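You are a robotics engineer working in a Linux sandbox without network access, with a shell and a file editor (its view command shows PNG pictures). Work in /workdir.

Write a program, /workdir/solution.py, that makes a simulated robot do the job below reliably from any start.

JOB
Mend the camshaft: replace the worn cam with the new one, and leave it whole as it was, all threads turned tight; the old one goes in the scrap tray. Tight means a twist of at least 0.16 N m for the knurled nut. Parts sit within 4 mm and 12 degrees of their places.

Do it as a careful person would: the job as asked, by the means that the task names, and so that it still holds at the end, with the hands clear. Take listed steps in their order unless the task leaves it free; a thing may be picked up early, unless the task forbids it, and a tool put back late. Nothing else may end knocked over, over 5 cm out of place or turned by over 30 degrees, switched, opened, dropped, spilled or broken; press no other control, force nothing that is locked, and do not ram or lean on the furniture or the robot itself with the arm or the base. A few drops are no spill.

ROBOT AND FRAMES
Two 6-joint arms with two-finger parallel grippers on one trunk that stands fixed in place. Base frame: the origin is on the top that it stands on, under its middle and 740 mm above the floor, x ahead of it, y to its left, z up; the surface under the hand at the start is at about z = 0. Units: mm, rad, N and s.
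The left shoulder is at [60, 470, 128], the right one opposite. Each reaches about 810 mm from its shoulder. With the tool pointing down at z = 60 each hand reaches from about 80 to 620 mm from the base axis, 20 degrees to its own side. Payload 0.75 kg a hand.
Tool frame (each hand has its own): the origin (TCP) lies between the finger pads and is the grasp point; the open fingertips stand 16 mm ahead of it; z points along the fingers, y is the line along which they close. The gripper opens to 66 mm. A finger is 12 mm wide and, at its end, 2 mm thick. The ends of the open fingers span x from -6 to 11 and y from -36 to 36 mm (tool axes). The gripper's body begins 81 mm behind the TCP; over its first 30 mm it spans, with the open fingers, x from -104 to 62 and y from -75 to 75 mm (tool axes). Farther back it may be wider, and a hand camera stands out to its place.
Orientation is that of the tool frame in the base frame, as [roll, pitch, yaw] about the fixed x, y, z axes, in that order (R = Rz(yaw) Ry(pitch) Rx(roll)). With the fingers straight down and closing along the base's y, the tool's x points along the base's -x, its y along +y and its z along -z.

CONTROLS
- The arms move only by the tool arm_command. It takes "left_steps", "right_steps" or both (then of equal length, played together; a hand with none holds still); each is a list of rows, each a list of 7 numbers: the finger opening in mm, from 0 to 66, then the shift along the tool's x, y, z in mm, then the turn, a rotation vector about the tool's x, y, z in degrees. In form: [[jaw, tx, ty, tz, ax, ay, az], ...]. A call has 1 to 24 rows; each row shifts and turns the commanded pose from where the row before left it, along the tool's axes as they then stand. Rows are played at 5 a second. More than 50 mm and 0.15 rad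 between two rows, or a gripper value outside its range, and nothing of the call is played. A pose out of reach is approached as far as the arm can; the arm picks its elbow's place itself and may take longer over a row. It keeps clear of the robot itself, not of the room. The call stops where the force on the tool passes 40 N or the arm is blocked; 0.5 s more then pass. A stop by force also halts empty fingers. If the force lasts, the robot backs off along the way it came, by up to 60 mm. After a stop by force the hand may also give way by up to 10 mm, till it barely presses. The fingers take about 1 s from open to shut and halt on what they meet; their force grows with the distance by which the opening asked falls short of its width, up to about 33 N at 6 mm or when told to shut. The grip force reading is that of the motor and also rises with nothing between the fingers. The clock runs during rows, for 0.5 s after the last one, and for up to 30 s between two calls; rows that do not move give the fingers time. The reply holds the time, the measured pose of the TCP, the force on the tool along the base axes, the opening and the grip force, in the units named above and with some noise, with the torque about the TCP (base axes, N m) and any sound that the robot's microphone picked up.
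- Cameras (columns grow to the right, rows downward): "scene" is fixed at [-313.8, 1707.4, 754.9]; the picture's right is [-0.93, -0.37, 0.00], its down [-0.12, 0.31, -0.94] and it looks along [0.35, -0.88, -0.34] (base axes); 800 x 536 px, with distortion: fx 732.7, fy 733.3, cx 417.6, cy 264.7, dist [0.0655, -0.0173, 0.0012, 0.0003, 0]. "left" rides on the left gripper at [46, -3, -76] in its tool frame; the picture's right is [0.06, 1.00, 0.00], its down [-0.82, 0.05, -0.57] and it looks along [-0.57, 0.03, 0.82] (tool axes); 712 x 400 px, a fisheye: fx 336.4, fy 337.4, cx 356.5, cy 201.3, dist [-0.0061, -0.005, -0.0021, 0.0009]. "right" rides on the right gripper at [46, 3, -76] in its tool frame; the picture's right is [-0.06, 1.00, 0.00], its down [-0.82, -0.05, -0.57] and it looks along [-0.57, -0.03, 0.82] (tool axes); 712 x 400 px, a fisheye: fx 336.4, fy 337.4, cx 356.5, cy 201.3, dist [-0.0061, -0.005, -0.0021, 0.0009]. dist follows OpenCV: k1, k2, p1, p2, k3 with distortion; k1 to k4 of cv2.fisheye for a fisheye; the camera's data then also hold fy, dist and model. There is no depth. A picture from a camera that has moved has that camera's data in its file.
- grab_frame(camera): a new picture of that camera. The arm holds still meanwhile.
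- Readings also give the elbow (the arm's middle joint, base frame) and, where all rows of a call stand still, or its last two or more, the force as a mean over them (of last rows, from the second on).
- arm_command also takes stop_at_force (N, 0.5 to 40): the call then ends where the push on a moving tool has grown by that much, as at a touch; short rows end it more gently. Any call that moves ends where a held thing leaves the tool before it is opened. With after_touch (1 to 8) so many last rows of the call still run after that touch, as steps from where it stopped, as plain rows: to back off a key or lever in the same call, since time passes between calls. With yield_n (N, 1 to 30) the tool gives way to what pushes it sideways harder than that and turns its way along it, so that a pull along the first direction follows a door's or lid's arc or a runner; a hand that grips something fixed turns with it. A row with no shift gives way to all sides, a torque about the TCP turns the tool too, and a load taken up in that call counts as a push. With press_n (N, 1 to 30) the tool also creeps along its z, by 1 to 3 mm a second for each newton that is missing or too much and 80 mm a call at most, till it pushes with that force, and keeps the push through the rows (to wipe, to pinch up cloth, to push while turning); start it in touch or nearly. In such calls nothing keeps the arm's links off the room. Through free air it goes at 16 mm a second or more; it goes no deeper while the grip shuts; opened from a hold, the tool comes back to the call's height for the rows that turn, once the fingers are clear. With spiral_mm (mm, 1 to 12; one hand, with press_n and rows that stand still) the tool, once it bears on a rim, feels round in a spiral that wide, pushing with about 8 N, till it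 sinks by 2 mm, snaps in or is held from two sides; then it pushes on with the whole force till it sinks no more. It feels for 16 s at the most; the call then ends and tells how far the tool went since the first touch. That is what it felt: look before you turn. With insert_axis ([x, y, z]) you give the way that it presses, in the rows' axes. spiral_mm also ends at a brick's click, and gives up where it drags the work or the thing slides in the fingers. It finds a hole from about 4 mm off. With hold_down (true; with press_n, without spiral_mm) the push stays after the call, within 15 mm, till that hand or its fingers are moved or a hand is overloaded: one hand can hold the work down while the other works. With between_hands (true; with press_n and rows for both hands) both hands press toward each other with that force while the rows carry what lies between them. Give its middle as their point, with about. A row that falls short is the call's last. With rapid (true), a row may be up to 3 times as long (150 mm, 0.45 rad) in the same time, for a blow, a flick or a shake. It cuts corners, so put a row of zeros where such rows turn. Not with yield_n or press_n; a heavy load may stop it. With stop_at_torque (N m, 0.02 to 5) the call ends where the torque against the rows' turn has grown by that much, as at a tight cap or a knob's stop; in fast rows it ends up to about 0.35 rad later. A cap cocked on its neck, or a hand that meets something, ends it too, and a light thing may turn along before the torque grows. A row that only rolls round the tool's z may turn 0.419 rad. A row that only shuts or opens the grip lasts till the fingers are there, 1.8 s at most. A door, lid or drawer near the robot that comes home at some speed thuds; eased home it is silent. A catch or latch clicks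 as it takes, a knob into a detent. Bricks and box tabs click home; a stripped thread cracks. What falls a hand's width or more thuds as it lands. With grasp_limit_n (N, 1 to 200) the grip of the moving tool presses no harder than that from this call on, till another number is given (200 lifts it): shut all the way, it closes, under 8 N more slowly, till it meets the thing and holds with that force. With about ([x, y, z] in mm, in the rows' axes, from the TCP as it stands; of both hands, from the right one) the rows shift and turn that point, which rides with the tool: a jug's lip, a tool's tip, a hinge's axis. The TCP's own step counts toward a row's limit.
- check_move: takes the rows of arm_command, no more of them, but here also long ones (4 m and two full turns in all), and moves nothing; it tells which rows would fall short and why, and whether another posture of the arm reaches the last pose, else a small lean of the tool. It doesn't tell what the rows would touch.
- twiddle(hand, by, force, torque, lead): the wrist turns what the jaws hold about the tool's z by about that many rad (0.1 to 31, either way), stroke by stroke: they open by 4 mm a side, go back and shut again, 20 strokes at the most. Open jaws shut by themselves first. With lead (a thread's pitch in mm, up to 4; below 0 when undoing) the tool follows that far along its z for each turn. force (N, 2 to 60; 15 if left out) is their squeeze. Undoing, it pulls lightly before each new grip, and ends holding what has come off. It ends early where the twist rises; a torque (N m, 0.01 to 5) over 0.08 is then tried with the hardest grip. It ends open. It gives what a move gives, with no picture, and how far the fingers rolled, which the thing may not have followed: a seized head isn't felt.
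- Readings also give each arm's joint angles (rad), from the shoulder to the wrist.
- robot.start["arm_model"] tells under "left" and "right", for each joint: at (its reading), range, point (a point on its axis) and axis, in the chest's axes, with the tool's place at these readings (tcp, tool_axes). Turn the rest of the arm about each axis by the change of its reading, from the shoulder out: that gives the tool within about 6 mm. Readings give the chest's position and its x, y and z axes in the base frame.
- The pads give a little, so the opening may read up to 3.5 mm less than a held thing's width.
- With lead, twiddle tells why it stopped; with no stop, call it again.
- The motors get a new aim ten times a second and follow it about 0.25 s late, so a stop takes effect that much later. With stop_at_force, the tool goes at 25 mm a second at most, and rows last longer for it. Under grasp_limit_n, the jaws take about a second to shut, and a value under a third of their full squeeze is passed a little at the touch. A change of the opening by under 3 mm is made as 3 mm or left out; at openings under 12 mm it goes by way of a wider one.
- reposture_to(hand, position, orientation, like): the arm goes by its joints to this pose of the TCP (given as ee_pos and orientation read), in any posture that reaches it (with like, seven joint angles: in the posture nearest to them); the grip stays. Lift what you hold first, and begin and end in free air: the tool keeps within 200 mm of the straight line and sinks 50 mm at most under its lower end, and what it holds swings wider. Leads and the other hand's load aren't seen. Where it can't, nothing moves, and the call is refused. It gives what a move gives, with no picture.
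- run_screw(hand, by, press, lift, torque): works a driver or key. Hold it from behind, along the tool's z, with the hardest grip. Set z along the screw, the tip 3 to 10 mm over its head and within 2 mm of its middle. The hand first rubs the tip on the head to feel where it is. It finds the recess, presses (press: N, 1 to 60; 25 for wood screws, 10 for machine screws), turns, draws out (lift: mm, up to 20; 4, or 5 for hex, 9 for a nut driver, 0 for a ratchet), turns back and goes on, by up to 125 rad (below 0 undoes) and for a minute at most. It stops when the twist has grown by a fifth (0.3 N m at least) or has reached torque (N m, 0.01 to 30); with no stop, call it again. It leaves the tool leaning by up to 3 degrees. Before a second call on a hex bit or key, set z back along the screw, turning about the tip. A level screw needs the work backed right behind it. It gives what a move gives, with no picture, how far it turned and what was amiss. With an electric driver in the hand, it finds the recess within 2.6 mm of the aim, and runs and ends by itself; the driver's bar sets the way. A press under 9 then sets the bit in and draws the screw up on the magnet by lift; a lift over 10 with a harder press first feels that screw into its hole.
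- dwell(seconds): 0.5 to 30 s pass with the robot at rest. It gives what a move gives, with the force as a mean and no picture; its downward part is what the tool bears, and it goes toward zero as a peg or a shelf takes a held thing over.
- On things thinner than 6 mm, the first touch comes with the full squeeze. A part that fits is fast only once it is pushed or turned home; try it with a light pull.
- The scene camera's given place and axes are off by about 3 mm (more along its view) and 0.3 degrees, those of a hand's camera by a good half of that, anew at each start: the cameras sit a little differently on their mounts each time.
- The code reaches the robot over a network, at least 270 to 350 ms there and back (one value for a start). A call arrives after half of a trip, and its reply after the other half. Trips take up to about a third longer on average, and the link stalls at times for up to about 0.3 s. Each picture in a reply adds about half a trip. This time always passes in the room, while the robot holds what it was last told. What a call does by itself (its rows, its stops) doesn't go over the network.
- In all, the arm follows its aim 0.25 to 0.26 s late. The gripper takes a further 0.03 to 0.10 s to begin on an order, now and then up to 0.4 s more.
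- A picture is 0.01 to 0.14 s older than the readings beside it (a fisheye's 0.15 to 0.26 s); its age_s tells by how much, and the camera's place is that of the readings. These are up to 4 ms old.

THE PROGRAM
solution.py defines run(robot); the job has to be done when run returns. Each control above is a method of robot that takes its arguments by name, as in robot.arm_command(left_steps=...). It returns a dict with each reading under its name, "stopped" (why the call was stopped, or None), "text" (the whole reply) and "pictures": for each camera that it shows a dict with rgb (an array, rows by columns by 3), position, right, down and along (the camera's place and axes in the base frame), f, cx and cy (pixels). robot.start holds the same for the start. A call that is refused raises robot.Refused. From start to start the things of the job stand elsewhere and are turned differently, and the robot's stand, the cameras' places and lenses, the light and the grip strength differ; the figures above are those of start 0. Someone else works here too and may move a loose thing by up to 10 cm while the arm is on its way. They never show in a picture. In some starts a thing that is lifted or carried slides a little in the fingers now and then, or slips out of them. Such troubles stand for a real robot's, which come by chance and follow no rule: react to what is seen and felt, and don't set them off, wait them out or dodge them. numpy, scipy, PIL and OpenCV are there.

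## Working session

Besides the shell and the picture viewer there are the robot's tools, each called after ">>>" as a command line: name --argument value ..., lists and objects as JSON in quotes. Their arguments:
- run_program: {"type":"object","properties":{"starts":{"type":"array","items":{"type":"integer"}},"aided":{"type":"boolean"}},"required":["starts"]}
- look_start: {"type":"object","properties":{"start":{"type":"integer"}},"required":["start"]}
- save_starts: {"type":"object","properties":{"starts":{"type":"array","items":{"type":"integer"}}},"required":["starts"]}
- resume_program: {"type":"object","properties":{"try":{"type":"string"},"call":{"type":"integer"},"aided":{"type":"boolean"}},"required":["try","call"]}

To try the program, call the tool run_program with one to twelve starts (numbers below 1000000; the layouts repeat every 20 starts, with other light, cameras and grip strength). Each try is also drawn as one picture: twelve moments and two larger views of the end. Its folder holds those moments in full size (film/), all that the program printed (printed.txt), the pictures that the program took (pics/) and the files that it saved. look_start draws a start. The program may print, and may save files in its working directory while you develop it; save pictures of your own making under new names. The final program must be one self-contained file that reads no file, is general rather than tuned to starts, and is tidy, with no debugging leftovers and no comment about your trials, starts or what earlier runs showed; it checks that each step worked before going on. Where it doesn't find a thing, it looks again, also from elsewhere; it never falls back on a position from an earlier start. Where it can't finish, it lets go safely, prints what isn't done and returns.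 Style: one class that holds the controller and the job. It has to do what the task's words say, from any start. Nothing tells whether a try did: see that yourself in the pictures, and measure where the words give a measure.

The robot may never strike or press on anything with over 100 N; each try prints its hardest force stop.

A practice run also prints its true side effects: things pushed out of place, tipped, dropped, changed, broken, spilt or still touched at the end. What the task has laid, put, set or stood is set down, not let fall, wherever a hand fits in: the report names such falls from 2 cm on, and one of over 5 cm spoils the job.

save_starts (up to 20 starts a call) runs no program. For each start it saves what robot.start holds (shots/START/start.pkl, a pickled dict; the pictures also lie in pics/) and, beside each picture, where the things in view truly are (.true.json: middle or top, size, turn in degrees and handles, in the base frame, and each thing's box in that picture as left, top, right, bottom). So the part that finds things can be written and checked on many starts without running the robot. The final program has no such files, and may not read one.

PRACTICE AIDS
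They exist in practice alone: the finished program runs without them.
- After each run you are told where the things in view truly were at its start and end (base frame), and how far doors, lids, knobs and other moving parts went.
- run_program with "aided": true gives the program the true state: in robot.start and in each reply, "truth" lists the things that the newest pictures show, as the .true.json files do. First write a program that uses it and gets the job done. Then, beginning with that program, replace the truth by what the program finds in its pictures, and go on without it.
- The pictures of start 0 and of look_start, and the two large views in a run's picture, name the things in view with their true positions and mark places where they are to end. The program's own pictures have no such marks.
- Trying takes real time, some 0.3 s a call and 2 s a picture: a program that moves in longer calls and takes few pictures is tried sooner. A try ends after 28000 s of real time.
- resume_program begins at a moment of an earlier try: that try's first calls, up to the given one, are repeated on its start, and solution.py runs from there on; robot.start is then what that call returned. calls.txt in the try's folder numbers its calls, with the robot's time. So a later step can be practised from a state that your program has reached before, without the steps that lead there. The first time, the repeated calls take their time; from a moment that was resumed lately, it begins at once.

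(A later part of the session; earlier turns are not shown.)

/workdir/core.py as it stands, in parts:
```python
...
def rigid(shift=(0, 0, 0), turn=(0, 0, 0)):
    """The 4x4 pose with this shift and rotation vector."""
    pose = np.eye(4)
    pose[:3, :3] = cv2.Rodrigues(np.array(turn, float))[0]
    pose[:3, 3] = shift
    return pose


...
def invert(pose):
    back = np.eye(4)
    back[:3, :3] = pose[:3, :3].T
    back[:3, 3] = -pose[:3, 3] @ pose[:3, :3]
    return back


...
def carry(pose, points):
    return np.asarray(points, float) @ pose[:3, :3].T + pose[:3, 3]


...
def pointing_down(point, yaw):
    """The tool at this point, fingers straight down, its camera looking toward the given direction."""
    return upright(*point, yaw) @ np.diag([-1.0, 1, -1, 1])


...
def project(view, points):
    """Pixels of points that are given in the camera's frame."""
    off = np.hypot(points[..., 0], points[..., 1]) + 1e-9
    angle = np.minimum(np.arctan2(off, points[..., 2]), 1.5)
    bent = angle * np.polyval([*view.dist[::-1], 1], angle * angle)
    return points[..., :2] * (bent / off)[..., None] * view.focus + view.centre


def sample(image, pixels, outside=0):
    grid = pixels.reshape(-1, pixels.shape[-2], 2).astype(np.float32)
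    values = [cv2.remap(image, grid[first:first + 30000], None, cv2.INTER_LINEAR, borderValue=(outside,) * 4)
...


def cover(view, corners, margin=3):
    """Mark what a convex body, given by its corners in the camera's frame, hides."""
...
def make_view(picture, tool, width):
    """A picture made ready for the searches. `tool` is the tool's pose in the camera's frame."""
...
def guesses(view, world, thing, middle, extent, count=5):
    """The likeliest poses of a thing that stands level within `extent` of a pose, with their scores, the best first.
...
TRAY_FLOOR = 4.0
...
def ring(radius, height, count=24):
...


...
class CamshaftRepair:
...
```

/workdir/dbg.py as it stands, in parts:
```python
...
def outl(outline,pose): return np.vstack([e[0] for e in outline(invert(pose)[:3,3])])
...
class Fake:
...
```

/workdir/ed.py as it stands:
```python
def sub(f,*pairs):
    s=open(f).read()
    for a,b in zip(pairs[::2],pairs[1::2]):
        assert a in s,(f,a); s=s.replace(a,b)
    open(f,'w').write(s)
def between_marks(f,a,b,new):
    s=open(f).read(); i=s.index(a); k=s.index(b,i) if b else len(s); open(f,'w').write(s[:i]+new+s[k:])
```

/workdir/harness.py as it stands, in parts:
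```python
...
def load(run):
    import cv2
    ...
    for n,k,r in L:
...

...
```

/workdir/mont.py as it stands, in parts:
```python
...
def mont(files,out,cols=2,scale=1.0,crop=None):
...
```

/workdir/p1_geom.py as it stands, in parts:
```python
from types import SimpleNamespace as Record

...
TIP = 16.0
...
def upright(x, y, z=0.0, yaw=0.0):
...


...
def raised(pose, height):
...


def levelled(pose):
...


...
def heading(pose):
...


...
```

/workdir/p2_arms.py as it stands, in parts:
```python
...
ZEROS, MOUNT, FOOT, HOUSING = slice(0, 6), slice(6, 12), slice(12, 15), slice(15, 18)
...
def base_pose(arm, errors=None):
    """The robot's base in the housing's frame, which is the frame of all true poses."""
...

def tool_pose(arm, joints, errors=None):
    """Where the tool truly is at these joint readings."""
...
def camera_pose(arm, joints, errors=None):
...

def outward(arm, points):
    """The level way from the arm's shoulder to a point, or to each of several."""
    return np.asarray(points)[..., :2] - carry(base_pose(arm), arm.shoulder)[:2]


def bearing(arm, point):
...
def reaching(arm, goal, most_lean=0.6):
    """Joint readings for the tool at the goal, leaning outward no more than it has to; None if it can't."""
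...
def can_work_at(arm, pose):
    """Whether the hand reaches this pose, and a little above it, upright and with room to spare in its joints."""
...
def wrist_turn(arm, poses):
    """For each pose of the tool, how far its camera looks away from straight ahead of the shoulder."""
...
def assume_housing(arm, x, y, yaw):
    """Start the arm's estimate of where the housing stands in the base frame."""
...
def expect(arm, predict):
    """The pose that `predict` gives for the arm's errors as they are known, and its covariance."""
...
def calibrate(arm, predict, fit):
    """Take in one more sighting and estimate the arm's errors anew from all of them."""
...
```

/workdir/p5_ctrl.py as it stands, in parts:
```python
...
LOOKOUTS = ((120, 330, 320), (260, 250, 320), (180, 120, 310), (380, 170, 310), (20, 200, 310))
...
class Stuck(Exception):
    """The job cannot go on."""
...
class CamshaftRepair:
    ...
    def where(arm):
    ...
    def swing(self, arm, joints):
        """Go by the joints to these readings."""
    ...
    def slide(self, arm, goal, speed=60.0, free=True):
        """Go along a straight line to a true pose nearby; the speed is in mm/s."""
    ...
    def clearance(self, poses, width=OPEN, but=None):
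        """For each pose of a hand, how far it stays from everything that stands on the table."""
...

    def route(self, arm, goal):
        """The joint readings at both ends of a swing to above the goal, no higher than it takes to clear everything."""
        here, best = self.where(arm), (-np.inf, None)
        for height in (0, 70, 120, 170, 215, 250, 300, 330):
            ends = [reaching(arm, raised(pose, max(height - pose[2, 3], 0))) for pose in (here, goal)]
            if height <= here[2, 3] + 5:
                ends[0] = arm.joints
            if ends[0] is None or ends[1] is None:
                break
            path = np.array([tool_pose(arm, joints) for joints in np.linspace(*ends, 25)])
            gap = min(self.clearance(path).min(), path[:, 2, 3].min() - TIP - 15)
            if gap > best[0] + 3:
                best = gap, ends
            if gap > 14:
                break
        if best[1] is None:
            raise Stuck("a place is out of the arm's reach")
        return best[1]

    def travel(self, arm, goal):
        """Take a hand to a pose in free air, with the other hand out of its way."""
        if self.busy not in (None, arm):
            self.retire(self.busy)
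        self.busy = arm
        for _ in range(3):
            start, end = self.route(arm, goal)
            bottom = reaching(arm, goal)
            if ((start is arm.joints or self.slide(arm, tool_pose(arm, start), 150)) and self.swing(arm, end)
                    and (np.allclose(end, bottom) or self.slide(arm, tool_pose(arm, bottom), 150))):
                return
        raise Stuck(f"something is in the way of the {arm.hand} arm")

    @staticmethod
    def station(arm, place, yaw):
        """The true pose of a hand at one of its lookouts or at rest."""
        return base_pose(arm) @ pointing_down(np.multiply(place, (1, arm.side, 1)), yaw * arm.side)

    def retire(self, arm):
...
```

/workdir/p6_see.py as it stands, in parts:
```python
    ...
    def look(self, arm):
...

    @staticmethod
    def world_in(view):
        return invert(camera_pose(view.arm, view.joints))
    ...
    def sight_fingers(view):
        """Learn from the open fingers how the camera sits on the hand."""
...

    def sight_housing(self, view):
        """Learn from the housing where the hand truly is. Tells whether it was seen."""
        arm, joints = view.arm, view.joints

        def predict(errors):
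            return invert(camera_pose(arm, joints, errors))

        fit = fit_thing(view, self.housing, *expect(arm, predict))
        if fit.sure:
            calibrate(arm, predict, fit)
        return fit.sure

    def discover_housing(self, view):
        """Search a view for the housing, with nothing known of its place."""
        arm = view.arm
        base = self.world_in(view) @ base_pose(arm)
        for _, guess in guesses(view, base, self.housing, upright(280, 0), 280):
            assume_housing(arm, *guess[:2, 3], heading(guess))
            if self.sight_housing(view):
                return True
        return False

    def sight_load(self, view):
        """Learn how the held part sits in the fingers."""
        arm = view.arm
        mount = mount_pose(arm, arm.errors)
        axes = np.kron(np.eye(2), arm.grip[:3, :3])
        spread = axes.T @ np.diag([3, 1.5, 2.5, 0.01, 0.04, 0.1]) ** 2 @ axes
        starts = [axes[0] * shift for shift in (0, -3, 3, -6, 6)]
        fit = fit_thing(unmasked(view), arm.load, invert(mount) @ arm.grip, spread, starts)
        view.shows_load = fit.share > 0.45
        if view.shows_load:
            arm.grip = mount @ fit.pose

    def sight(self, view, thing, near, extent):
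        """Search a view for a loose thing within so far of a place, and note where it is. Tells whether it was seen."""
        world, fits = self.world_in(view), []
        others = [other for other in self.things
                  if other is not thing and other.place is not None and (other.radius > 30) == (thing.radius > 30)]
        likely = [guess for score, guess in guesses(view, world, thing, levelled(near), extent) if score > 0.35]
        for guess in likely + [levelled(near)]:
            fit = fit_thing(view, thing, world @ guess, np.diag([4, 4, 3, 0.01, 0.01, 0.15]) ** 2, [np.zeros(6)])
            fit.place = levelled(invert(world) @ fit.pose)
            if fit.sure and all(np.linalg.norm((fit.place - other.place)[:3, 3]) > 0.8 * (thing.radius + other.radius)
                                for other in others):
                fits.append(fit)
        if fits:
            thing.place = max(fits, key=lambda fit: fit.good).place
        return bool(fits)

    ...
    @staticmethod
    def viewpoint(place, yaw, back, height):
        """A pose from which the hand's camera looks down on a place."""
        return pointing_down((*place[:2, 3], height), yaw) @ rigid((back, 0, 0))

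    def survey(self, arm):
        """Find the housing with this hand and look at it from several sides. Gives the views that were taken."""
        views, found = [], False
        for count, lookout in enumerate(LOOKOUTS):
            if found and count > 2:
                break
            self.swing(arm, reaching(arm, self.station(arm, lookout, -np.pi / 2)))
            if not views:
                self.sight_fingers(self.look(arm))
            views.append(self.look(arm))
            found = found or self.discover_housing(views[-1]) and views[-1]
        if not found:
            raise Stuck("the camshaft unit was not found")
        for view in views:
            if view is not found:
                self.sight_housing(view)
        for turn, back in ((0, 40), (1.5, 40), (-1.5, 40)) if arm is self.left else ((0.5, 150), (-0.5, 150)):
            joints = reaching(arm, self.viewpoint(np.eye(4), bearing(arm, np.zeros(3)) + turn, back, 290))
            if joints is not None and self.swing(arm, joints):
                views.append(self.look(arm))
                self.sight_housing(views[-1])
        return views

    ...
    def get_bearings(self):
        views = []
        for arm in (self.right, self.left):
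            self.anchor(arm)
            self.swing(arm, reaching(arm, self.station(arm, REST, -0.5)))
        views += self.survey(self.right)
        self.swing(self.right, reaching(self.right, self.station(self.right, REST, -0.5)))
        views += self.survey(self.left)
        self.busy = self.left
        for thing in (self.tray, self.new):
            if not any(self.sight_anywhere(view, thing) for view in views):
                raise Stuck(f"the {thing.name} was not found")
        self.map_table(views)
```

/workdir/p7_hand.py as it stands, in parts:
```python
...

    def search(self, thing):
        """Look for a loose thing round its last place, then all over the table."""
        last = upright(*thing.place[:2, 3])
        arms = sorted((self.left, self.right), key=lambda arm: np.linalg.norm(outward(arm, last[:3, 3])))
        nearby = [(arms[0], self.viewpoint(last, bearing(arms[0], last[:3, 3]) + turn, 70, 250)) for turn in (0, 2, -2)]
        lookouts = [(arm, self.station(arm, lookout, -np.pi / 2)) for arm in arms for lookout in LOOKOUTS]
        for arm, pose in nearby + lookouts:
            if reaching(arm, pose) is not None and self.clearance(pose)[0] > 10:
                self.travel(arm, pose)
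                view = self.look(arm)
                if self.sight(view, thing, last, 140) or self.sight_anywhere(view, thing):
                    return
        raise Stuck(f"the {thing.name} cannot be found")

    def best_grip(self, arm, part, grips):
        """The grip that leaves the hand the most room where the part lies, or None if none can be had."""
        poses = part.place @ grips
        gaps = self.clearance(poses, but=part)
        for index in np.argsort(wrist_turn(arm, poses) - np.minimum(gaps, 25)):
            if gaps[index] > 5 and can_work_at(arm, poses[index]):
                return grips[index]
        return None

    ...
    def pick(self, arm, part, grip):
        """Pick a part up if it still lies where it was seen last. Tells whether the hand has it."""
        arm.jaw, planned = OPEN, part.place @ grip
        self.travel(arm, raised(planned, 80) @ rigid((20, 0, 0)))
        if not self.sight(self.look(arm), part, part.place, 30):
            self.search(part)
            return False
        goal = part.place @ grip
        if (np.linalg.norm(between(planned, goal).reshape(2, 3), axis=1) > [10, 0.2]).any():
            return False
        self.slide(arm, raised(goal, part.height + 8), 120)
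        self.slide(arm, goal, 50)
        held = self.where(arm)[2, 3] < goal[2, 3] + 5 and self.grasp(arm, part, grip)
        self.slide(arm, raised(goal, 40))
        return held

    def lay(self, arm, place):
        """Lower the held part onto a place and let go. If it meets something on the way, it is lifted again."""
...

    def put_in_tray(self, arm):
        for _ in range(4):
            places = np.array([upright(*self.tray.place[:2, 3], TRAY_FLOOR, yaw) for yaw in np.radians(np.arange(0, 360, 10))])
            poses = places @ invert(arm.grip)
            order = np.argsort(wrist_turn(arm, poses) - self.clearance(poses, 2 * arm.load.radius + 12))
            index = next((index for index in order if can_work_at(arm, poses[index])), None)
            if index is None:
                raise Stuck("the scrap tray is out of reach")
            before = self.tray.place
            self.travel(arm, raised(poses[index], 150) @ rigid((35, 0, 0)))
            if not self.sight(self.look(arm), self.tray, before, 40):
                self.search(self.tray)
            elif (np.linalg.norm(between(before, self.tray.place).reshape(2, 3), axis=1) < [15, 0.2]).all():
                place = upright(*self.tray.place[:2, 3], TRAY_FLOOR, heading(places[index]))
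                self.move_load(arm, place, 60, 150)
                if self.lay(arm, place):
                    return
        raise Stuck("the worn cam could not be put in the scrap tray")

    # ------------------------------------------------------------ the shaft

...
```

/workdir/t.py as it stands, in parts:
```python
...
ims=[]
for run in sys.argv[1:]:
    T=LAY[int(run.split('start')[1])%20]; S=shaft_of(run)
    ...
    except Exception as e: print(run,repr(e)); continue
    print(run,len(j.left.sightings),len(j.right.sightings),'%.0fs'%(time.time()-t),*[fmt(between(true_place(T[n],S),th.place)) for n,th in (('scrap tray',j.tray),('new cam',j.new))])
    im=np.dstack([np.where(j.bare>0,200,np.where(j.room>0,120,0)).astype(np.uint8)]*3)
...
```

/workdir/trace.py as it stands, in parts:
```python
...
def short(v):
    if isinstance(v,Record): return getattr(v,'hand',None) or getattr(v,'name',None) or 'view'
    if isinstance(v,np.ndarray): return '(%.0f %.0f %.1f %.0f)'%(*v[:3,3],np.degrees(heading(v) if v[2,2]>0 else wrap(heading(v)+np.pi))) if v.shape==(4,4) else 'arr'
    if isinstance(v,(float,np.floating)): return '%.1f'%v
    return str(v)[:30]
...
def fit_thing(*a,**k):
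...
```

View /workdir/runs/016_start20/film.png

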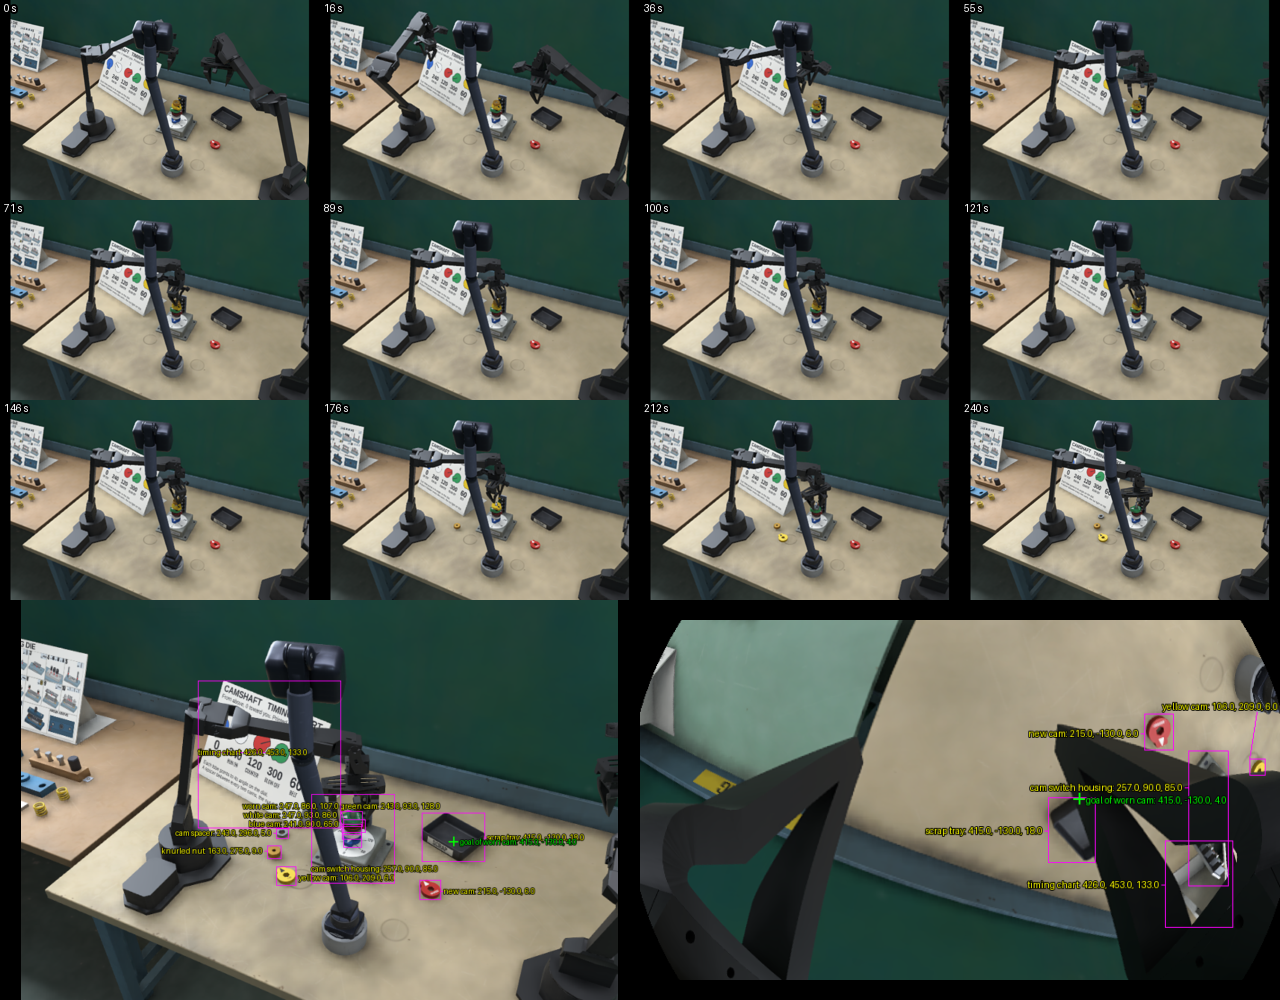

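```bash
cd /workdir && head -24 runs/016_start20/out.txt | cut -c1-150; python3 -c "
from harness import *
L=load('016_start28')
for i in range(131,len(L)):
    n,k,r=L[i]; print(i,n,r['left_ee_pos'],r['left_joint angles'],r['text'][r['text'].index('chest axes')+62:][:420])
L=load('016_start20')
for i,(n,k,r) in enumerate(L):
    for t in r.get('truth',[]):
        if 'chart' in t['name']: print(i,t['centre'],end=';')
"
```

```text
#1 0s get_bearings 
#5 8s   survey right
#7     sight_fingers view -> None 
#8 11s     discover_housing view
#8       sight_housing view -> True  fit 113 0.91 [  2.2 -26.8  23.9][ 1.7  3.2 28.6]
#12     sight_housing view -> True  fit 109 0.86 [ 4.  -1.6  0.2][0.5 0.3 0.7]
#12     sight_housing view -> True  fit 96 0.79 [-6.3 -1.  -3.3][0.3 0.3 0.1]
#14     sight_housing view -> True  fit 110 0.92 [ 0.9  0.6 -0.2][0.1 0.1 0.1]
#16     sight_housing view -> True  fit 111 0.90 [-0.1 -0.3 -1. ][-0.2  0.   0. ]
#17 27s   survey left
#19     sight_fingers view -> None 
#20 30s     discover_housing view
#20       sight_housing view -> False  fit 66 0.59 [10.9 -4.2 -8.4][-1.2  1.6  1. ]
#20       sight_housing view -> False  fit 13 0.14 [18.  -7.4 46.7][-3.  -5.2 -4.8]
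#20       sight_housing view -> False  fit 9 0.09 [ 8.2 72.8 37.4][ 3.4 -3.2  3.7]
#20       sight_housing view -> False  fit 17 0.15 [ -8.5 100.8  45.8][ 4.  -4.  26.3]
#20       sight_housing view -> True  fit 61 0.73 [-67.5   9.8  -5.8][1.8 0.6 1.5]
#24     sight_housing view -> False  fit 44 0.63 [-19.2   3.7   2.1][ 1.1  0.  -0.1]
#24     sight_housing view -> True  fit 67 0.81 [-10.5  10.2   4.5][ 0.9 -1.3  0.3]
#26     sight_housing view -> True  fit 76 0.69 [-1.2 -0.3  1.4][-0.   0.2  0. ]
#28     sight_housing view -> True  fit 88 0.63 [ 0.2  1.4 -0.7][ 0.2 -0.3  0.1]
#30     sight_housing view -> False  fit 55 0.43 [-0.1  0.4 -0.1][ 0.2 -0.   0.1]
#30   sight view scrap tray (-24 -86 -2.6 1) 420 -> False  fit 32 0.36 [-2.8  1.3 -2. ][-0.  -0.  16.9]
#30   sight view scrap tray (-24 -86 -2.6 1) 420 -> True  fit 40 0.62 [ 5.  10.9  2.5][-0.1 -0.   2.6](175 -234 -0.1 -21)
131 arm_command [-16.2, 82.2, 167.5] [1.749, 0.113, 0.0, 1.632, 0.033, 1.365, 0.126] ]
132 reposture_to [-15.9, 82.3, 167.5] [1.747, 0.113, 0.0, 1.632, 0.033, 1.365, 0.124] ]
133 arm_command [-15.4, 82.2, 167.5] [1.747, 0.113, 0.0, 1.632, 0.033, 1.365, 0.115] ]
134 reposture_to [-15.1, 82.2, 167.6] [1.745, 0.113, 0.0, 1.632, 0.033, 1.365, 0.112] ]
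135 arm_command [-14.5, 82.2, 167.8] [1.745, 0.113, 0.0, 1.632, 0.033, 1.365, 0.105] ]
136 reposture_to [-14.2, 82.2, 167.9] [1.744, 0.113, 0.0, 1.632, 0.033, 1.365, 0.101] ]
0 [409.0, 460.0, 133.0];1 [409.0, 460.0, 133.0];2 [409.0, 460.0, 133.0];3 [409.0, 460.0, 133.0];4 [409.0, 460.0, 133.0];5 [409.0, 460.0, 133.0];6 [409.0, 460.0, 133.0];7 [409.0, 460.0, 133.0];8 [409.0, 460.0, 133.0];9 [409.0, 460.0, 133.0];10 [409.0, 460.0, 133.0];11 [409.0, 460.0, 133.0];12 [409.0, 460.0, 133.0];13 [409.0, 460.0, 133.0];14 [409.0, 460.0, 133.0];15 [409.0, 460.0, 133.0];16 [409.0, 460.0, 133.0];17 [409.0, 460.0, 133.0];18 [409.0, 460.0, 133.0];19 [409.0, 460.0, 133.0];20 [409.0, 460.0, 133.0];21 [409.0, 460.0, 133.0];24 [409.0, 460.0, 133.0];25 [409.0, 460.0, 133.0];28 [409.0, 460.0, 133.0];29 [409.0, 460.0, 133.0];30 [409.0, 460.0, 133.0];33 [409.0, 460.0, 133.0];34 [409.0, 460.0, 133.0];35 [409.0, 460.0, 133.0];36 [409.0, 460.0, 133.0];37 [409.0, 460.0, 133.0];38 [409.0, 460.0, 133.0];39 [409.0, 460.0, 133.0];40 [409.0, 460.0, 133.0];41 [409.0, 460.0, 133.0];42 [409.0, 460.0, 133.0];43 [409.0, 460.0, 133.0];44 [409.0, 460.0, 133.0];45 [409.0, 460.0, 133.0];46 [409.0, 460.0, 133.0];47 [409.0, 460.0, 133.0];48 [409.0, 460.0, 133.0];49 [409.0, 460.0, 133.0];50 [409.0, 460.0, 133.0];51 [409.0, 460.0, 133.0];52 [409.0, 460.0, 133.0];53 [409.0, 460.0, 133.0];54 [409.0, 460.0, 133.0];55 [409.0, 460.0, 133.0];56 [409.0, 460.0, 133.0];57 [409.0, 460.0, 133.0];58 [409.0, 460.0, 133.0];59 [409.0, 460.0, 133.0];60 [409.0, 460.0, 133.0];61 [409.0, 460.0, 133.0];62 [409.0, 460.0, 133.0];63 [409.0, 460.0, 133.0];64 [409.0, 460.0, 133.0];65 [409.0, 460.0, 133.0];66 [409.0, 460.0, 133.0];67 [409.0, 460.0, 133.0];68 [409.0, 460.0, 133.0];69 [409.0, 460.0, 133.0];70 [409.0, 460.0, 133.0];71 [409.0,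 460.0, 133.0];72 [409.0, 460.0, 133.0];73 [409.0, 460.0, 133.0];74 [409.0, 460.0, 133.0];75 [409.0, 460.0, 133.0];76 [409.0, 460.0, 133.0];77 [409.0, 460.0, 133.0];78 [409.0, 460.0, 133.0];79 [409.0, 460.0, 133.0];80 [409.0, 460.0, 133.0];81 [409.0, 460.0, 133.0];82 [409.0, 460.0, 133.0];83 [409.0, 460.0, 133.0];84 [409.0, 460.0, 133.0];85 [409.0, 460.0, 133.0];86 [409.0, 460.0, 133.0];87 [409.0, 460.0, 133.0];88 [409.0, 460.0, 133.0];89 [409.0, 460.0, 133.0];90 [409.0, 460.0, 133.0];91 [409.0, 460.0, 133.0];92 [409.0, 460.0, 133.0];93 [409.0, 460.0, 133.0];94 [409.0, 460.0, 133.0];95 [409.0, 460.0, 133.0];96 [409.0, 460.0, 133.0];97 [409.0, 460.0, 133.0];98 [409.0, 460.0, 133.0];99 [409.0, 460.0, 133.0];100 [409.0, 460.0, 133.0];101 [409.0, 460.0, 133.0];102 [409.0, 460.0, 133.0];103 [409.0, 460.0, 133.0];104 [409.0, 460.0, 133.0];105 [409.0, 460.0, 133.0];106 [409.0, 460.0, 133.0];107 [409.0, 460.0, 133.0];108 [409.0, 460.0, 133.0];109 [409.0, 460.0, 133.0];110 [421.0, 455.0, 133.0];111 [426.0, 453.0, 133.0];112 [426.0, 453.0, 133.0];113 [426.0, 453.0, 133.0];114 [426.0, 453.0, 133.0];115 [426.0, 453.0, 133.0];116 [426.0, 453.0, 133.0];117 [426.0, 453.0, 133.0];118 [426.0, 453.0, 133.0];119 [426.0, 453.0, 133.0];120 [426.0, 453.0, 133.0];121 [426.0, 453.0, 133.0];
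```

```bash
cd /workdir && python3 -c "
from harness import *
from mont import mont
import cv2
L=load('016_start25'); ims=[L[i][2]['pictures']['right']['rgb'][...,::-1] for i in range(160,len(L)) if L[i][0]=='grab_frame']
L=load('016_start20'); ims+=[L[i][2]['pictures']['left']['rgb'][...,::-1] for i in range(18,31) if L[i][0]=='grab_frame' and 'left' in L[i][2]['pictures']][1:3]
mont(ims,'v/a.png',2)"
```

```text
(no output)
```

View /workdir/v/a.png

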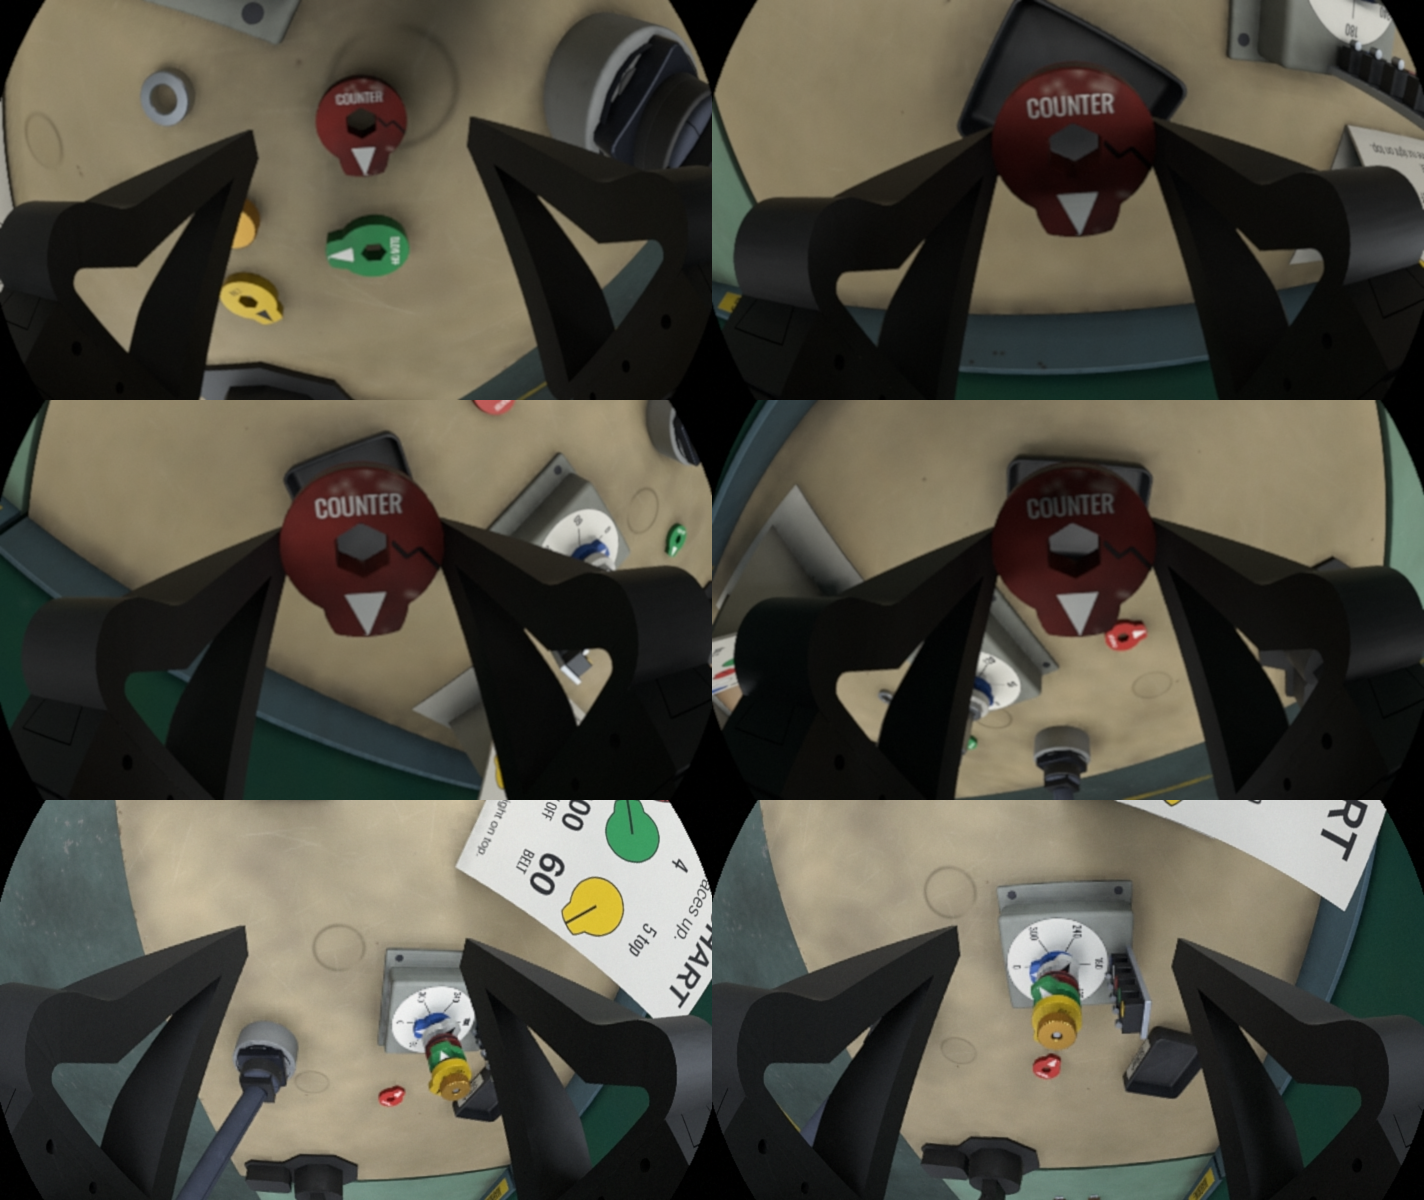

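```bash
cd /workdir && python3 -c "
from harness import *
L=load('016_start28')
for i in range(131,len(L)):
    n,k,r=L[i]; print(i,n,len(k.get('left_steps',[])),r['left_ee_pos'],r['left_orientation'],r['left_contact_force'],r['stopped'],[x for x in r if x not in L[5][2]])
"; cat > t2.py <<'E'
from dbg import *
from harness import load
L=load('016_start25'); j=CamshaftRepair(Fake(L[0][2])); arm=j.right
pic=[r for n,k,r in L if n=='grab_frame'][-1]['pictures']['right']; tool=invert(arm.mount); view=make_view(pic,tool,44.5)
grip=invert(j.worn.any_grips[0]); cover(view,carry(tool@grip,[ring(32,0),ring(32,11)]))
for h in (170,220,270):
  for back in (-20,10,40):
    row=[]
    for aside in (0,80,110,140,170):
        n=[]
        for yaw in (0,0.5,1,1.5):
            pose=invert(pointing_down((0,0,h),yaw)@rigid((back,aside,0))@arm.mount)
            n.append((sample(view.clear,project(view,carry(pose,outl(tray_outline,pose))))>0.99).sum())
        row.append(min(n))
    print(h,back,*row)
print(len(outl(tray_outline,pose)))
E
python3 t2.py
```

```text
131 arm_command 24 [-16.2, 82.2, 167.5] [-3.105, 0.028, 1.527] [-1.3, -9.7, 0.3] None ['left hand out of reach, approached as far as the arm can', "left joints allow a turn about the tool's z of"]
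132 reposture_to 0 [-15.9, 82.3, 167.5] [-3.105, 0.028, 1.524] [0.2, -1.2, -1.3] None []
133 arm_command 13 [-15.4, 82.2, 167.5] [-3.105, 0.028, 1.518] [-0.3, -3.0, -1.0] None ['left hand out of reach, approached as far as the arm can', "left joints allow a turn about the tool's z of"]
134 reposture_to 0 [-15.1, 82.2, 167.6] [-3.105, 0.028, 1.515] [0.6, -0.3, -2.2] None []
135 arm_command 13 [-14.5, 82.2, 167.8] [-3.105, 0.028, 1.51] [-0.6, -3.7, -0.3] None ['left hand out of reach, approached as far as the arm can', "left joints allow a turn about the tool's z of"]
136 reposture_to 0 [-14.2, 82.2, 167.9] [-3.105, 0.028, 1.506] [-0.2, -1.1, -1.8] None []
170 -20 22 38 48 66 73
170 10 20 40 47 57 70
170 40 17 34 39 45 54
220 -20 22 36 49 64 69
220 10 21 43 52 66 83
220 40 22 39 42 48 57
270 -20 22 36 44 62 68
270 10 22 41 54 71 86
270 40 26 44 46 50 59
90
```

```bash
cd /workdir && python3 - <<'E'
from ed import *
between_marks('p5_ctrl.py','    def route(','    @staticmethod\n    def station','''    def route(self, arm, goal):
        """Joint readings along a swing to above the goal, no higher and no less direct than it takes to clear everything."""
        here, best = self.where(arm), (-np.inf, None)
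        for inward, height in itertools.product((0, 0.2, 0.4), (0, 70, 120, 170, 215, 250, 300, 330)):
            stops = [reaching(arm, raised(pose, max(height - pose[2, 3], 0))) for pose in (here, goal)]
            if height <= here[2, 3] + 5:
                stops[0] = arm.joints
            if inward and stops[0] is not None and stops[1] is not None:
                middle = tool_pose(arm, np.mean(stops, axis=0))
                stops.insert(1, reaching(arm, upright(*(-inward * outward(arm, middle[:3, 3]))) @ middle))
            if any(stop is None for stop in stops):
                continue
            path = np.array([tool_pose(arm, joints) for leg in zip(stops, stops[1:]) for joints in np.linspace(*leg, 25)])
            gap = min(self.clearance(path).min(), path[:, 2, 3].min() - TIP - 15)
            if gap > best[0] + 3:
                best = gap, stops
            if gap > 14:
                break
        if best[1] is None:
            raise Stuck("a place is out of the arm's reach")
        return best[1]

    def travel(self, arm, goal):
        """Take a hand to a pose in free air, with the other hand out of its way."""
        if self.busy not in (None, arm):
            self.retire(self.busy)
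        self.busy = arm
        for _ in range(3):
            start, *stops = self.route(arm, goal)
            bottom = reaching(arm, goal)
            if ((start is arm.joints or self.slide(arm, tool_pose(arm, start), 150)) and all(self.swing(arm, stop) for stop in stops)
                    and (np.allclose(stops[-1], bottom) or self.slide(arm, tool_pose(arm, bottom), 150))):
                return
        raise Stuck(f"something is in the way of the {arm.hand} arm")

''')
sub('p1_geom.py','from types import','import itertools\nfrom types import')
between_marks('p6_see.py','    def sight_housing(','    def sight_load(','''    def sight_housing(self, view):
        """Learn from the housing where the hand truly is. Tells whether it was seen."""
        predict = housing_in(view)
        fit = fit_thing(view, self.housing, *expect(view.arm, predict))
        if fit.sure:
            calibrate(view.arm, predict, fit)
        return fit.sure

    def discover_housing(self, views, yaw):
        """Search views for the housing, with nothing known but perhaps its yaw. Tells whether two of them agree on it."""
        arm, finds = views[0].arm, []
        before = copy.copy(arm.sightings), arm.errors.copy(), arm.covariance
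        for view in views:
            for _, guess in guesses(view, self.world_in(view) @ base_pose(arm), self.housing, upright(280, 0), 280, 3):
                for turn in heading(guess) + np.array([0, 0.7, -0.7]) if yaw is None else [yaw]:
                    assume_housing(arm, *guess[:2, 3], turn)
                    fit = fit_thing(view, self.housing, *expect(arm, housing_in(view)))
                    finds.append((fit.good * fit.sure, view, arm.errors[HOUSING].copy()))
        _, clearest, assumed = max(finds, key=lambda find: find[0])
        assume_housing(arm, *assumed)
        if sum(self.sight_housing(view) for view in sorted(views, key=lambda view: view is not clearest)) > 1:
            return True
        arm.sightings, arm.errors, arm.covariance = before
        return False

''')
between_marks('p6_see.py','    def survey(','        for turn, back in','''    def survey(self, arm, yaw=None):
        """Find the housing with this hand and look at it from several sides. Gives the views that were taken."""
        views = []
        for lookout in LOOKOUTS:
            self.swing(arm, reaching(arm, self.station(arm, lookout, -np.pi / 2)))
            if not views:
                self.sight_fingers(self.look(arm))
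            views.append(self.look(arm))
            if len(views) > 2 and self.discover_housing(views, yaw):
                break
        else:
            raise Stuck("the camshaft unit was not found")
''')
sub('p6_see.py','self.survey(self.left)','self.survey(self.left, self.right.errors[HOUSING][2])',
'''    def viewpoint(place, yaw, back, height):
        """A pose from which the hand's camera looks down on a place."""
        return pointing_down((*place[:2, 3], height), yaw) @ rigid((back, 0, 0))''','''    def viewpoint(place, yaw, back, height, aside=0.0):
        """A pose from which the hand's camera looks down on a place."""
        return pointing_down((*place[:2, 3], height), yaw) @ rigid((back, aside, 0))''')
sub('p1_geom.py','import itertools','import copy\nimport itertools')
sub('p2_arms.py','def outward(','''def housing_in(view):
    """The function that tells, from the arm's errors, where a view should show the housing."""
    return lambda errors: invert(camera_pose(view.arm, view.joints, errors))


def outward(''')
between_marks('p6_see.py','    def sight(self','    @staticmethod\n    def viewpoint','''    def sight(self, views, thing, near, extent):
        """Search views for a loose thing within so far of a place, and note where it is. Tells whether it was seen."""
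        fits = []
        others = [other for other in self.things
                  if other is not thing and other.place is not None and (other.radius > 30) == (thing.radius > 30)]
        for view in views:
            world = self.world_in(view)
            likely = [guess for score, guess in guesses(view, world, thing, levelled(near), extent) if score > 0.35]
            for guess in likely + [levelled(near)]:
                fit = fit_thing(view, thing, world @ guess, np.diag([4, 4, 3, 0.01, 0.01, 0.15]) ** 2, [np.zeros(6)])
                fit.place = levelled(invert(world) @ fit.pose)
                if fit.sure and all(np.linalg.norm((fit.place - other.place)[:3, 3]) > 0.8 * (thing.radius + other.radius)
                                    for other in others):
                    fits.append(fit)
        if fits:
            thing.place = max(fits, key=lambda fit: fit.good * fit.share).place
        return bool(fits)

    def sight_anywhere(self, views, thing):
        return self.sight(views, thing, base_pose(self.left) @ upright(220, 0), 420)

''')
sub('p6_see.py','any(self.sight_anywhere(view, thing) for view in views)','self.sight_anywhere(views, thing)')
sub('p7_hand.py','self.sight(view, thing, last, 140) or self.sight_anywhere(view, thing)','self.sight([view], thing, last, 140) or self.sight_anywhere([view], thing)',
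'self.sight(self.look(arm), part,','self.sight([self.look(arm)], part,')
between_marks('p7_hand.py','    def search(','    def best_grip','''    def search(self, thing):
        """Look for a loose thing round its last place, then all over the table."""
        last = upright(*thing.place[:2, 3])
        arms = sorted((self.left, self.right), key=lambda arm: np.linalg.norm(outward(arm, last[:3, 3])))
        # What a hand holds fills the middle of its picture.
        sides = [(10, 170), (10, -170)] if arms[0].load else [(70, 0)]
        nearby = [(arms[0], self.viewpoint(last, bearing(arms[0], last[:3, 3]) + turn, back, 230, aside))
                  for turn in (0, 1, -1, 2, -2) for back, aside in sides]
        lookouts = [(arm, self.station(arm, lookout, -np.pi / 2)) for arm in arms for lookout in LOOKOUTS]
        for arm, pose in nearby + lookouts:
            if reaching(arm, pose) is not None and self.clearance(pose)[0] > 10:
                self.travel(arm, pose)
                views = [self.look(arm)]
                if self.sight(views, thing, last, 140) or thing is not self.tray and self.sight_anywhere(views, thing):
                    return
        raise Stuck(f"the {thing.name} cannot be found")

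''')
between_marks('p7_hand.py','    def put_in_tray(','    # ------------------------------------------------------------ the shaft','''    def put_in_tray(self, arm):
        for _ in range(4):
            self.search(self.tray)
            places = np.array([upright(*self.tray.place[:2, 3], TRAY_FLOOR, yaw) for yaw in np.radians(np.arange(0, 360, 10))])
            poses = places @ invert(arm.grip)
            order = np.argsort(wrist_turn(arm, poses) - self.clearance(poses, 2 * arm.load.radius + 12))
            index = next((index for index in order if can_work_at(arm, poses[index])), None)
            if index is None:
                raise Stuck("the scrap tray is out of reach")
            self.travel(arm, raised(poses[index], 70))
            if self.lay(arm, places[index]):
                return
        raise Stuck("the worn cam could not be put in the scrap tray")

''')
sub('trace.py',"    if isinstance(v,(float","    if isinstance(v,list): return 'views'\n    if isinstance(v,(float")
E
python3 build.py; sed -i 's/^for run in sys.argv\[1:\]:/for run in sys.argv[1:]:/; s/print(run,len(j.left.sightings)/print(run,"yaw",*[np.degrees(a.errors[HOUSING][2]).round() for a in (j.left,j.right)],len(j.left.sightings)/' t.py; python3 t.py 016_start20 016_start25 016_start28 015_start34
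```

```text
016_start20 yaw 0.0 -1.0 7 6 9s [-0.4 -0.4 -0.8] [  0.    0.  179.7] [ 0.1 -0.   0.4] [0.  0.  0.2]
016_start25 yaw -0.0 0.0 7 6 10s [-1.  -2.5 -0.1] [  0.    0.  179.5] [ 2.7 -0.4  2.7] [0.  0.  0.7]
016_start28 yaw -1.0 1.0 7 6 10s [ 2.6  0.3 -1.9] [  0.   0. 180.] [-0.7  1.8  0.1] [0.  0.  0.6]
015_start34 yaw -1.0 0.0 7 6 9s [-1.9 -0.1 -1.8] [ 0.   0.  -0.5] [-0.7  0.9  0.2] [0.  0.  0.6]
```

>>> run_program --starts '[20,25,28]' --aided true

```text
start 20: the program ran to its end; ended at 554 s after 284 calls; force stops 0; side effects: cs nut is still touched; picture: runs/017_start20/film.png
truly, at the start (base frame, mm): blue cam middle [241.0, 90.0, 65.0], turned -90.0 degrees; white cam middle [247.0, 94.0, 86.0], turned 150.0 degrees; new cam middle [215.0, -130.0, 6.0], turned 144.0 degrees; green cam middle [243.0, 94.0, 128.0], turned -150.0 degrees; yellow cam middle [243.0, 87.0, 149.0], turned -30.0 degrees; knurled nut middle [245.0, 90.0, 165.0], turned -90.0 degrees; worn cam middle [247.0, 87.0, 107.0], turned 30.0 degrees; scrap tray top [415.0, -130.0, 4.0], turned -110.0 degrees; cam switch housing middle [257.0, 90.0, 85.0], turned -90.0 degrees; scrap tray middle [415.0, -130.0, 18.0], turned -110.0 degrees; timing chart middle [409.0, 460.0, 133.0], turned -108.0 degrees
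truly, at the end (base frame, mm): blue cam middle [241.0, 90.0, 65.0], turned -90.0 degrees; white cam middle [247.0, 94.0, 86.0], turned 150.0 degrees; new cam middle [247.0, 86.0, 107.0], turned 31.0 degrees; green cam middle [243.0, 94.0, 128.0], turned -149.0 degrees; yellow cam middle [243.0, 86.0, 149.0], turned -31.0 degrees; knurled nut middle [245.0, 92.0, 201.0], turned -150.0 degrees; worn cam middle [410.0, -115.0, 10.0], turned 143.0 degrees; scrap tray top [413.0, -129.0, 4.0], turned -110.0 degrees; cam switch housing middle [257.0, 90.0, 85.0], turned -90.0 degrees; scrap tray middle [413.0, -129.0, 18.0], turned -110.0 degrees; timing chart middle [409.0, 460.0, 133.0], turned -108.0 degrees
#282 travel left (0 0 210.5 0) -> None [ 0.1  1.7 -0.3][-0.   0.   0.2]
#285   sight_load view -> None [-0.6 -0.1 19.1][-0.2  1.2  0.2] fit 51 0.71 [ 0.6 -0.1  1.4][ 0.2  1.2 -0.2]
#285 sight_housing view -> True  fit 91 0.93 [-0.1  0.2  0. ][ 0. -0.  0.]

start 25: the program ran to its end; ended at 198 s after 88 calls; force stops 0; side effects: none; picture: runs/017_start25/film.png
truly, at the start (base frame, mm): blue cam middle [241.0, -10.0, 65.0], turned -90.0 degrees; cam spacer middle [245.0, -10.0, 76.0], turned -90.0 degrees; white cam middle [247.0, -6.0, 86.0], turned 150.0 degrees; cam spacer middle [245.0, -10.0, 97.0], turned -90.0 degrees; new cam middle [190.0, -198.0, 6.0], turned -7.0 degrees; cam spacer middle [245.0, -10.0, 117.0], turned -90.0 degrees; green cam middle [243.0, -6.0, 128.0], turned -150.0 degrees; cam spacer middle [245.0, -10.0, 138.0], turned -90.0 degrees; yellow cam middle [243.0, -13.0, 149.0], turned -30.0 degrees; knurled nut middle [245.0, -10.0, 165.0], turned -90.0 degrees; worn cam middle [247.0, -13.0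, 107.0], turned 30.0 degrees; scrap tray top [366.0, -218.0, 4.0], turned -122.0 degrees; scrap tray middle [366.0, -218.0, 18.0], turned -122.0 degrees; timing chart middle [494.0, 265.0, 133.0], turned -93.0 degrees; cam switch housing middle [257.0, -10.0, 85.0], turned -90.0 degrees
truly, at the end (base frame, mm): blue cam middle [241.0, -10.0, 65.0], turned -90.0 degrees; cam spacer middle [245.0, -10.0, 76.0], turned -90.0 degrees; white cam middle [247.0, -6.0, 86.0], turned 150.0 degrees; cam spacer middle [245.0, -10.0, 97.0], turned -90.0 degrees; new cam middle [190.0, -198.0, 6.0], turned -7.0 degrees; cam spacer middle [245.0, -10.0, 117.0], turned -90.0 degrees; green cam middle [243.0, -6.0, 128.0], turned -150.0 degrees; cam spacer middle [245.0, -10.0, 138.0], turned -90.0 degrees; yellow cam middle [140.0, 259.0, 6.0], turned -109.0 degrees; knurled nut middle [169.0, 185.0, 9.0], turned 155.0 degrees; worn cam middle [247.0, -13.0, 107.0], turned 30.0 degrees; scrap tray top [366.0, -218.0, 4.0], turned -122.0 degrees; cam switch housing middle [257.0, -10.0, 85.0], turned -90.0 degrees; timing chart middle [494.0, 265.0, 133.0], turned -93.0 degrees; scrap tray middle [366.0, -218.0, 18.0], turned -122.0 degrees
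  File "<string>", line 736, in command
<run_path>.Dropped

start 28: the program ran to its end; ended at 219 s after 105 calls; force stops 0; side effects: none; picture: runs/017_start28/film.png
truly, at the start (base frame, mm): blue cam middle [141.0, 40.0, 65.0], turned -90.0 degrees; white cam middle [147.0, 44.0, 86.0], turned 150.0 degrees; new cam middle [142.0, -124.0, 6.0], turned 80.0 degrees; green cam middle [143.0, 44.0, 128.0], turned -150.0 degrees; cam spacer middle [145.0, 40.0, 138.0], turned -90.0 degrees; yellow cam middle [143.0, 37.0, 149.0], turned -30.0 degrees; knurled nut middle [145.0, 40.0, 165.0], turned -90.0 degrees; worn cam middle [147.0, 37.0, 107.0], turned 30.0 degrees; scrap tray top [312.0, -246.0, 4.0], turned -88.0 degrees; timing chart middle [293.0, 411.0, 133.0], turned -93.0 degrees; scrap tray middle [312.0, -246.0, 18.0], turned -88.0 degrees; cam switch housing middle [157.0, 40.0, 85.0], turned -90.0 degrees
truly, at the end (base frame, mm): blue cam middle [141.0, 40.0, 65.0], turned -90.0 degrees; cam spacer middle [145.0, 40.0, 76.0], turned -90.0 degrees; white cam middle [147.0, 44.0, 86.0], turned 150.0 degrees; cam spacer middle [145.0, 40.0, 97.0], turned -90.0 degrees; new cam middle [142.0, -124.0, 6.0], turned 80.0 degrees; green cam middle [143.0, 44.0, 128.0], turned -150.0 degrees; cam spacer middle [145.0, 41.0, 138.0], turned -90.0 degrees; yellow cam middle [8.0, 267.0, 6.0], turned -150.0 degrees; knurled nut middle [70.0, 205.0, 9.0], turned 125.0 degrees; worn cam middle [147.0, 37.0, 107.0], turned 30.0 degrees; scrap tray top [312.0, -246.0, 4.0], turned -88.0 degrees; cam switch housing middle [157.0, 40.0, 85.0], turned -90.0 degrees; scrap tray middle [312.0, -246.0, 18.0], turned -88.0 degrees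; timing chart middle [293.0, 411.0, 133.0], turned -93.0 degrees
  File "<string>", line 736, in command
<run_path>.Dropped
```

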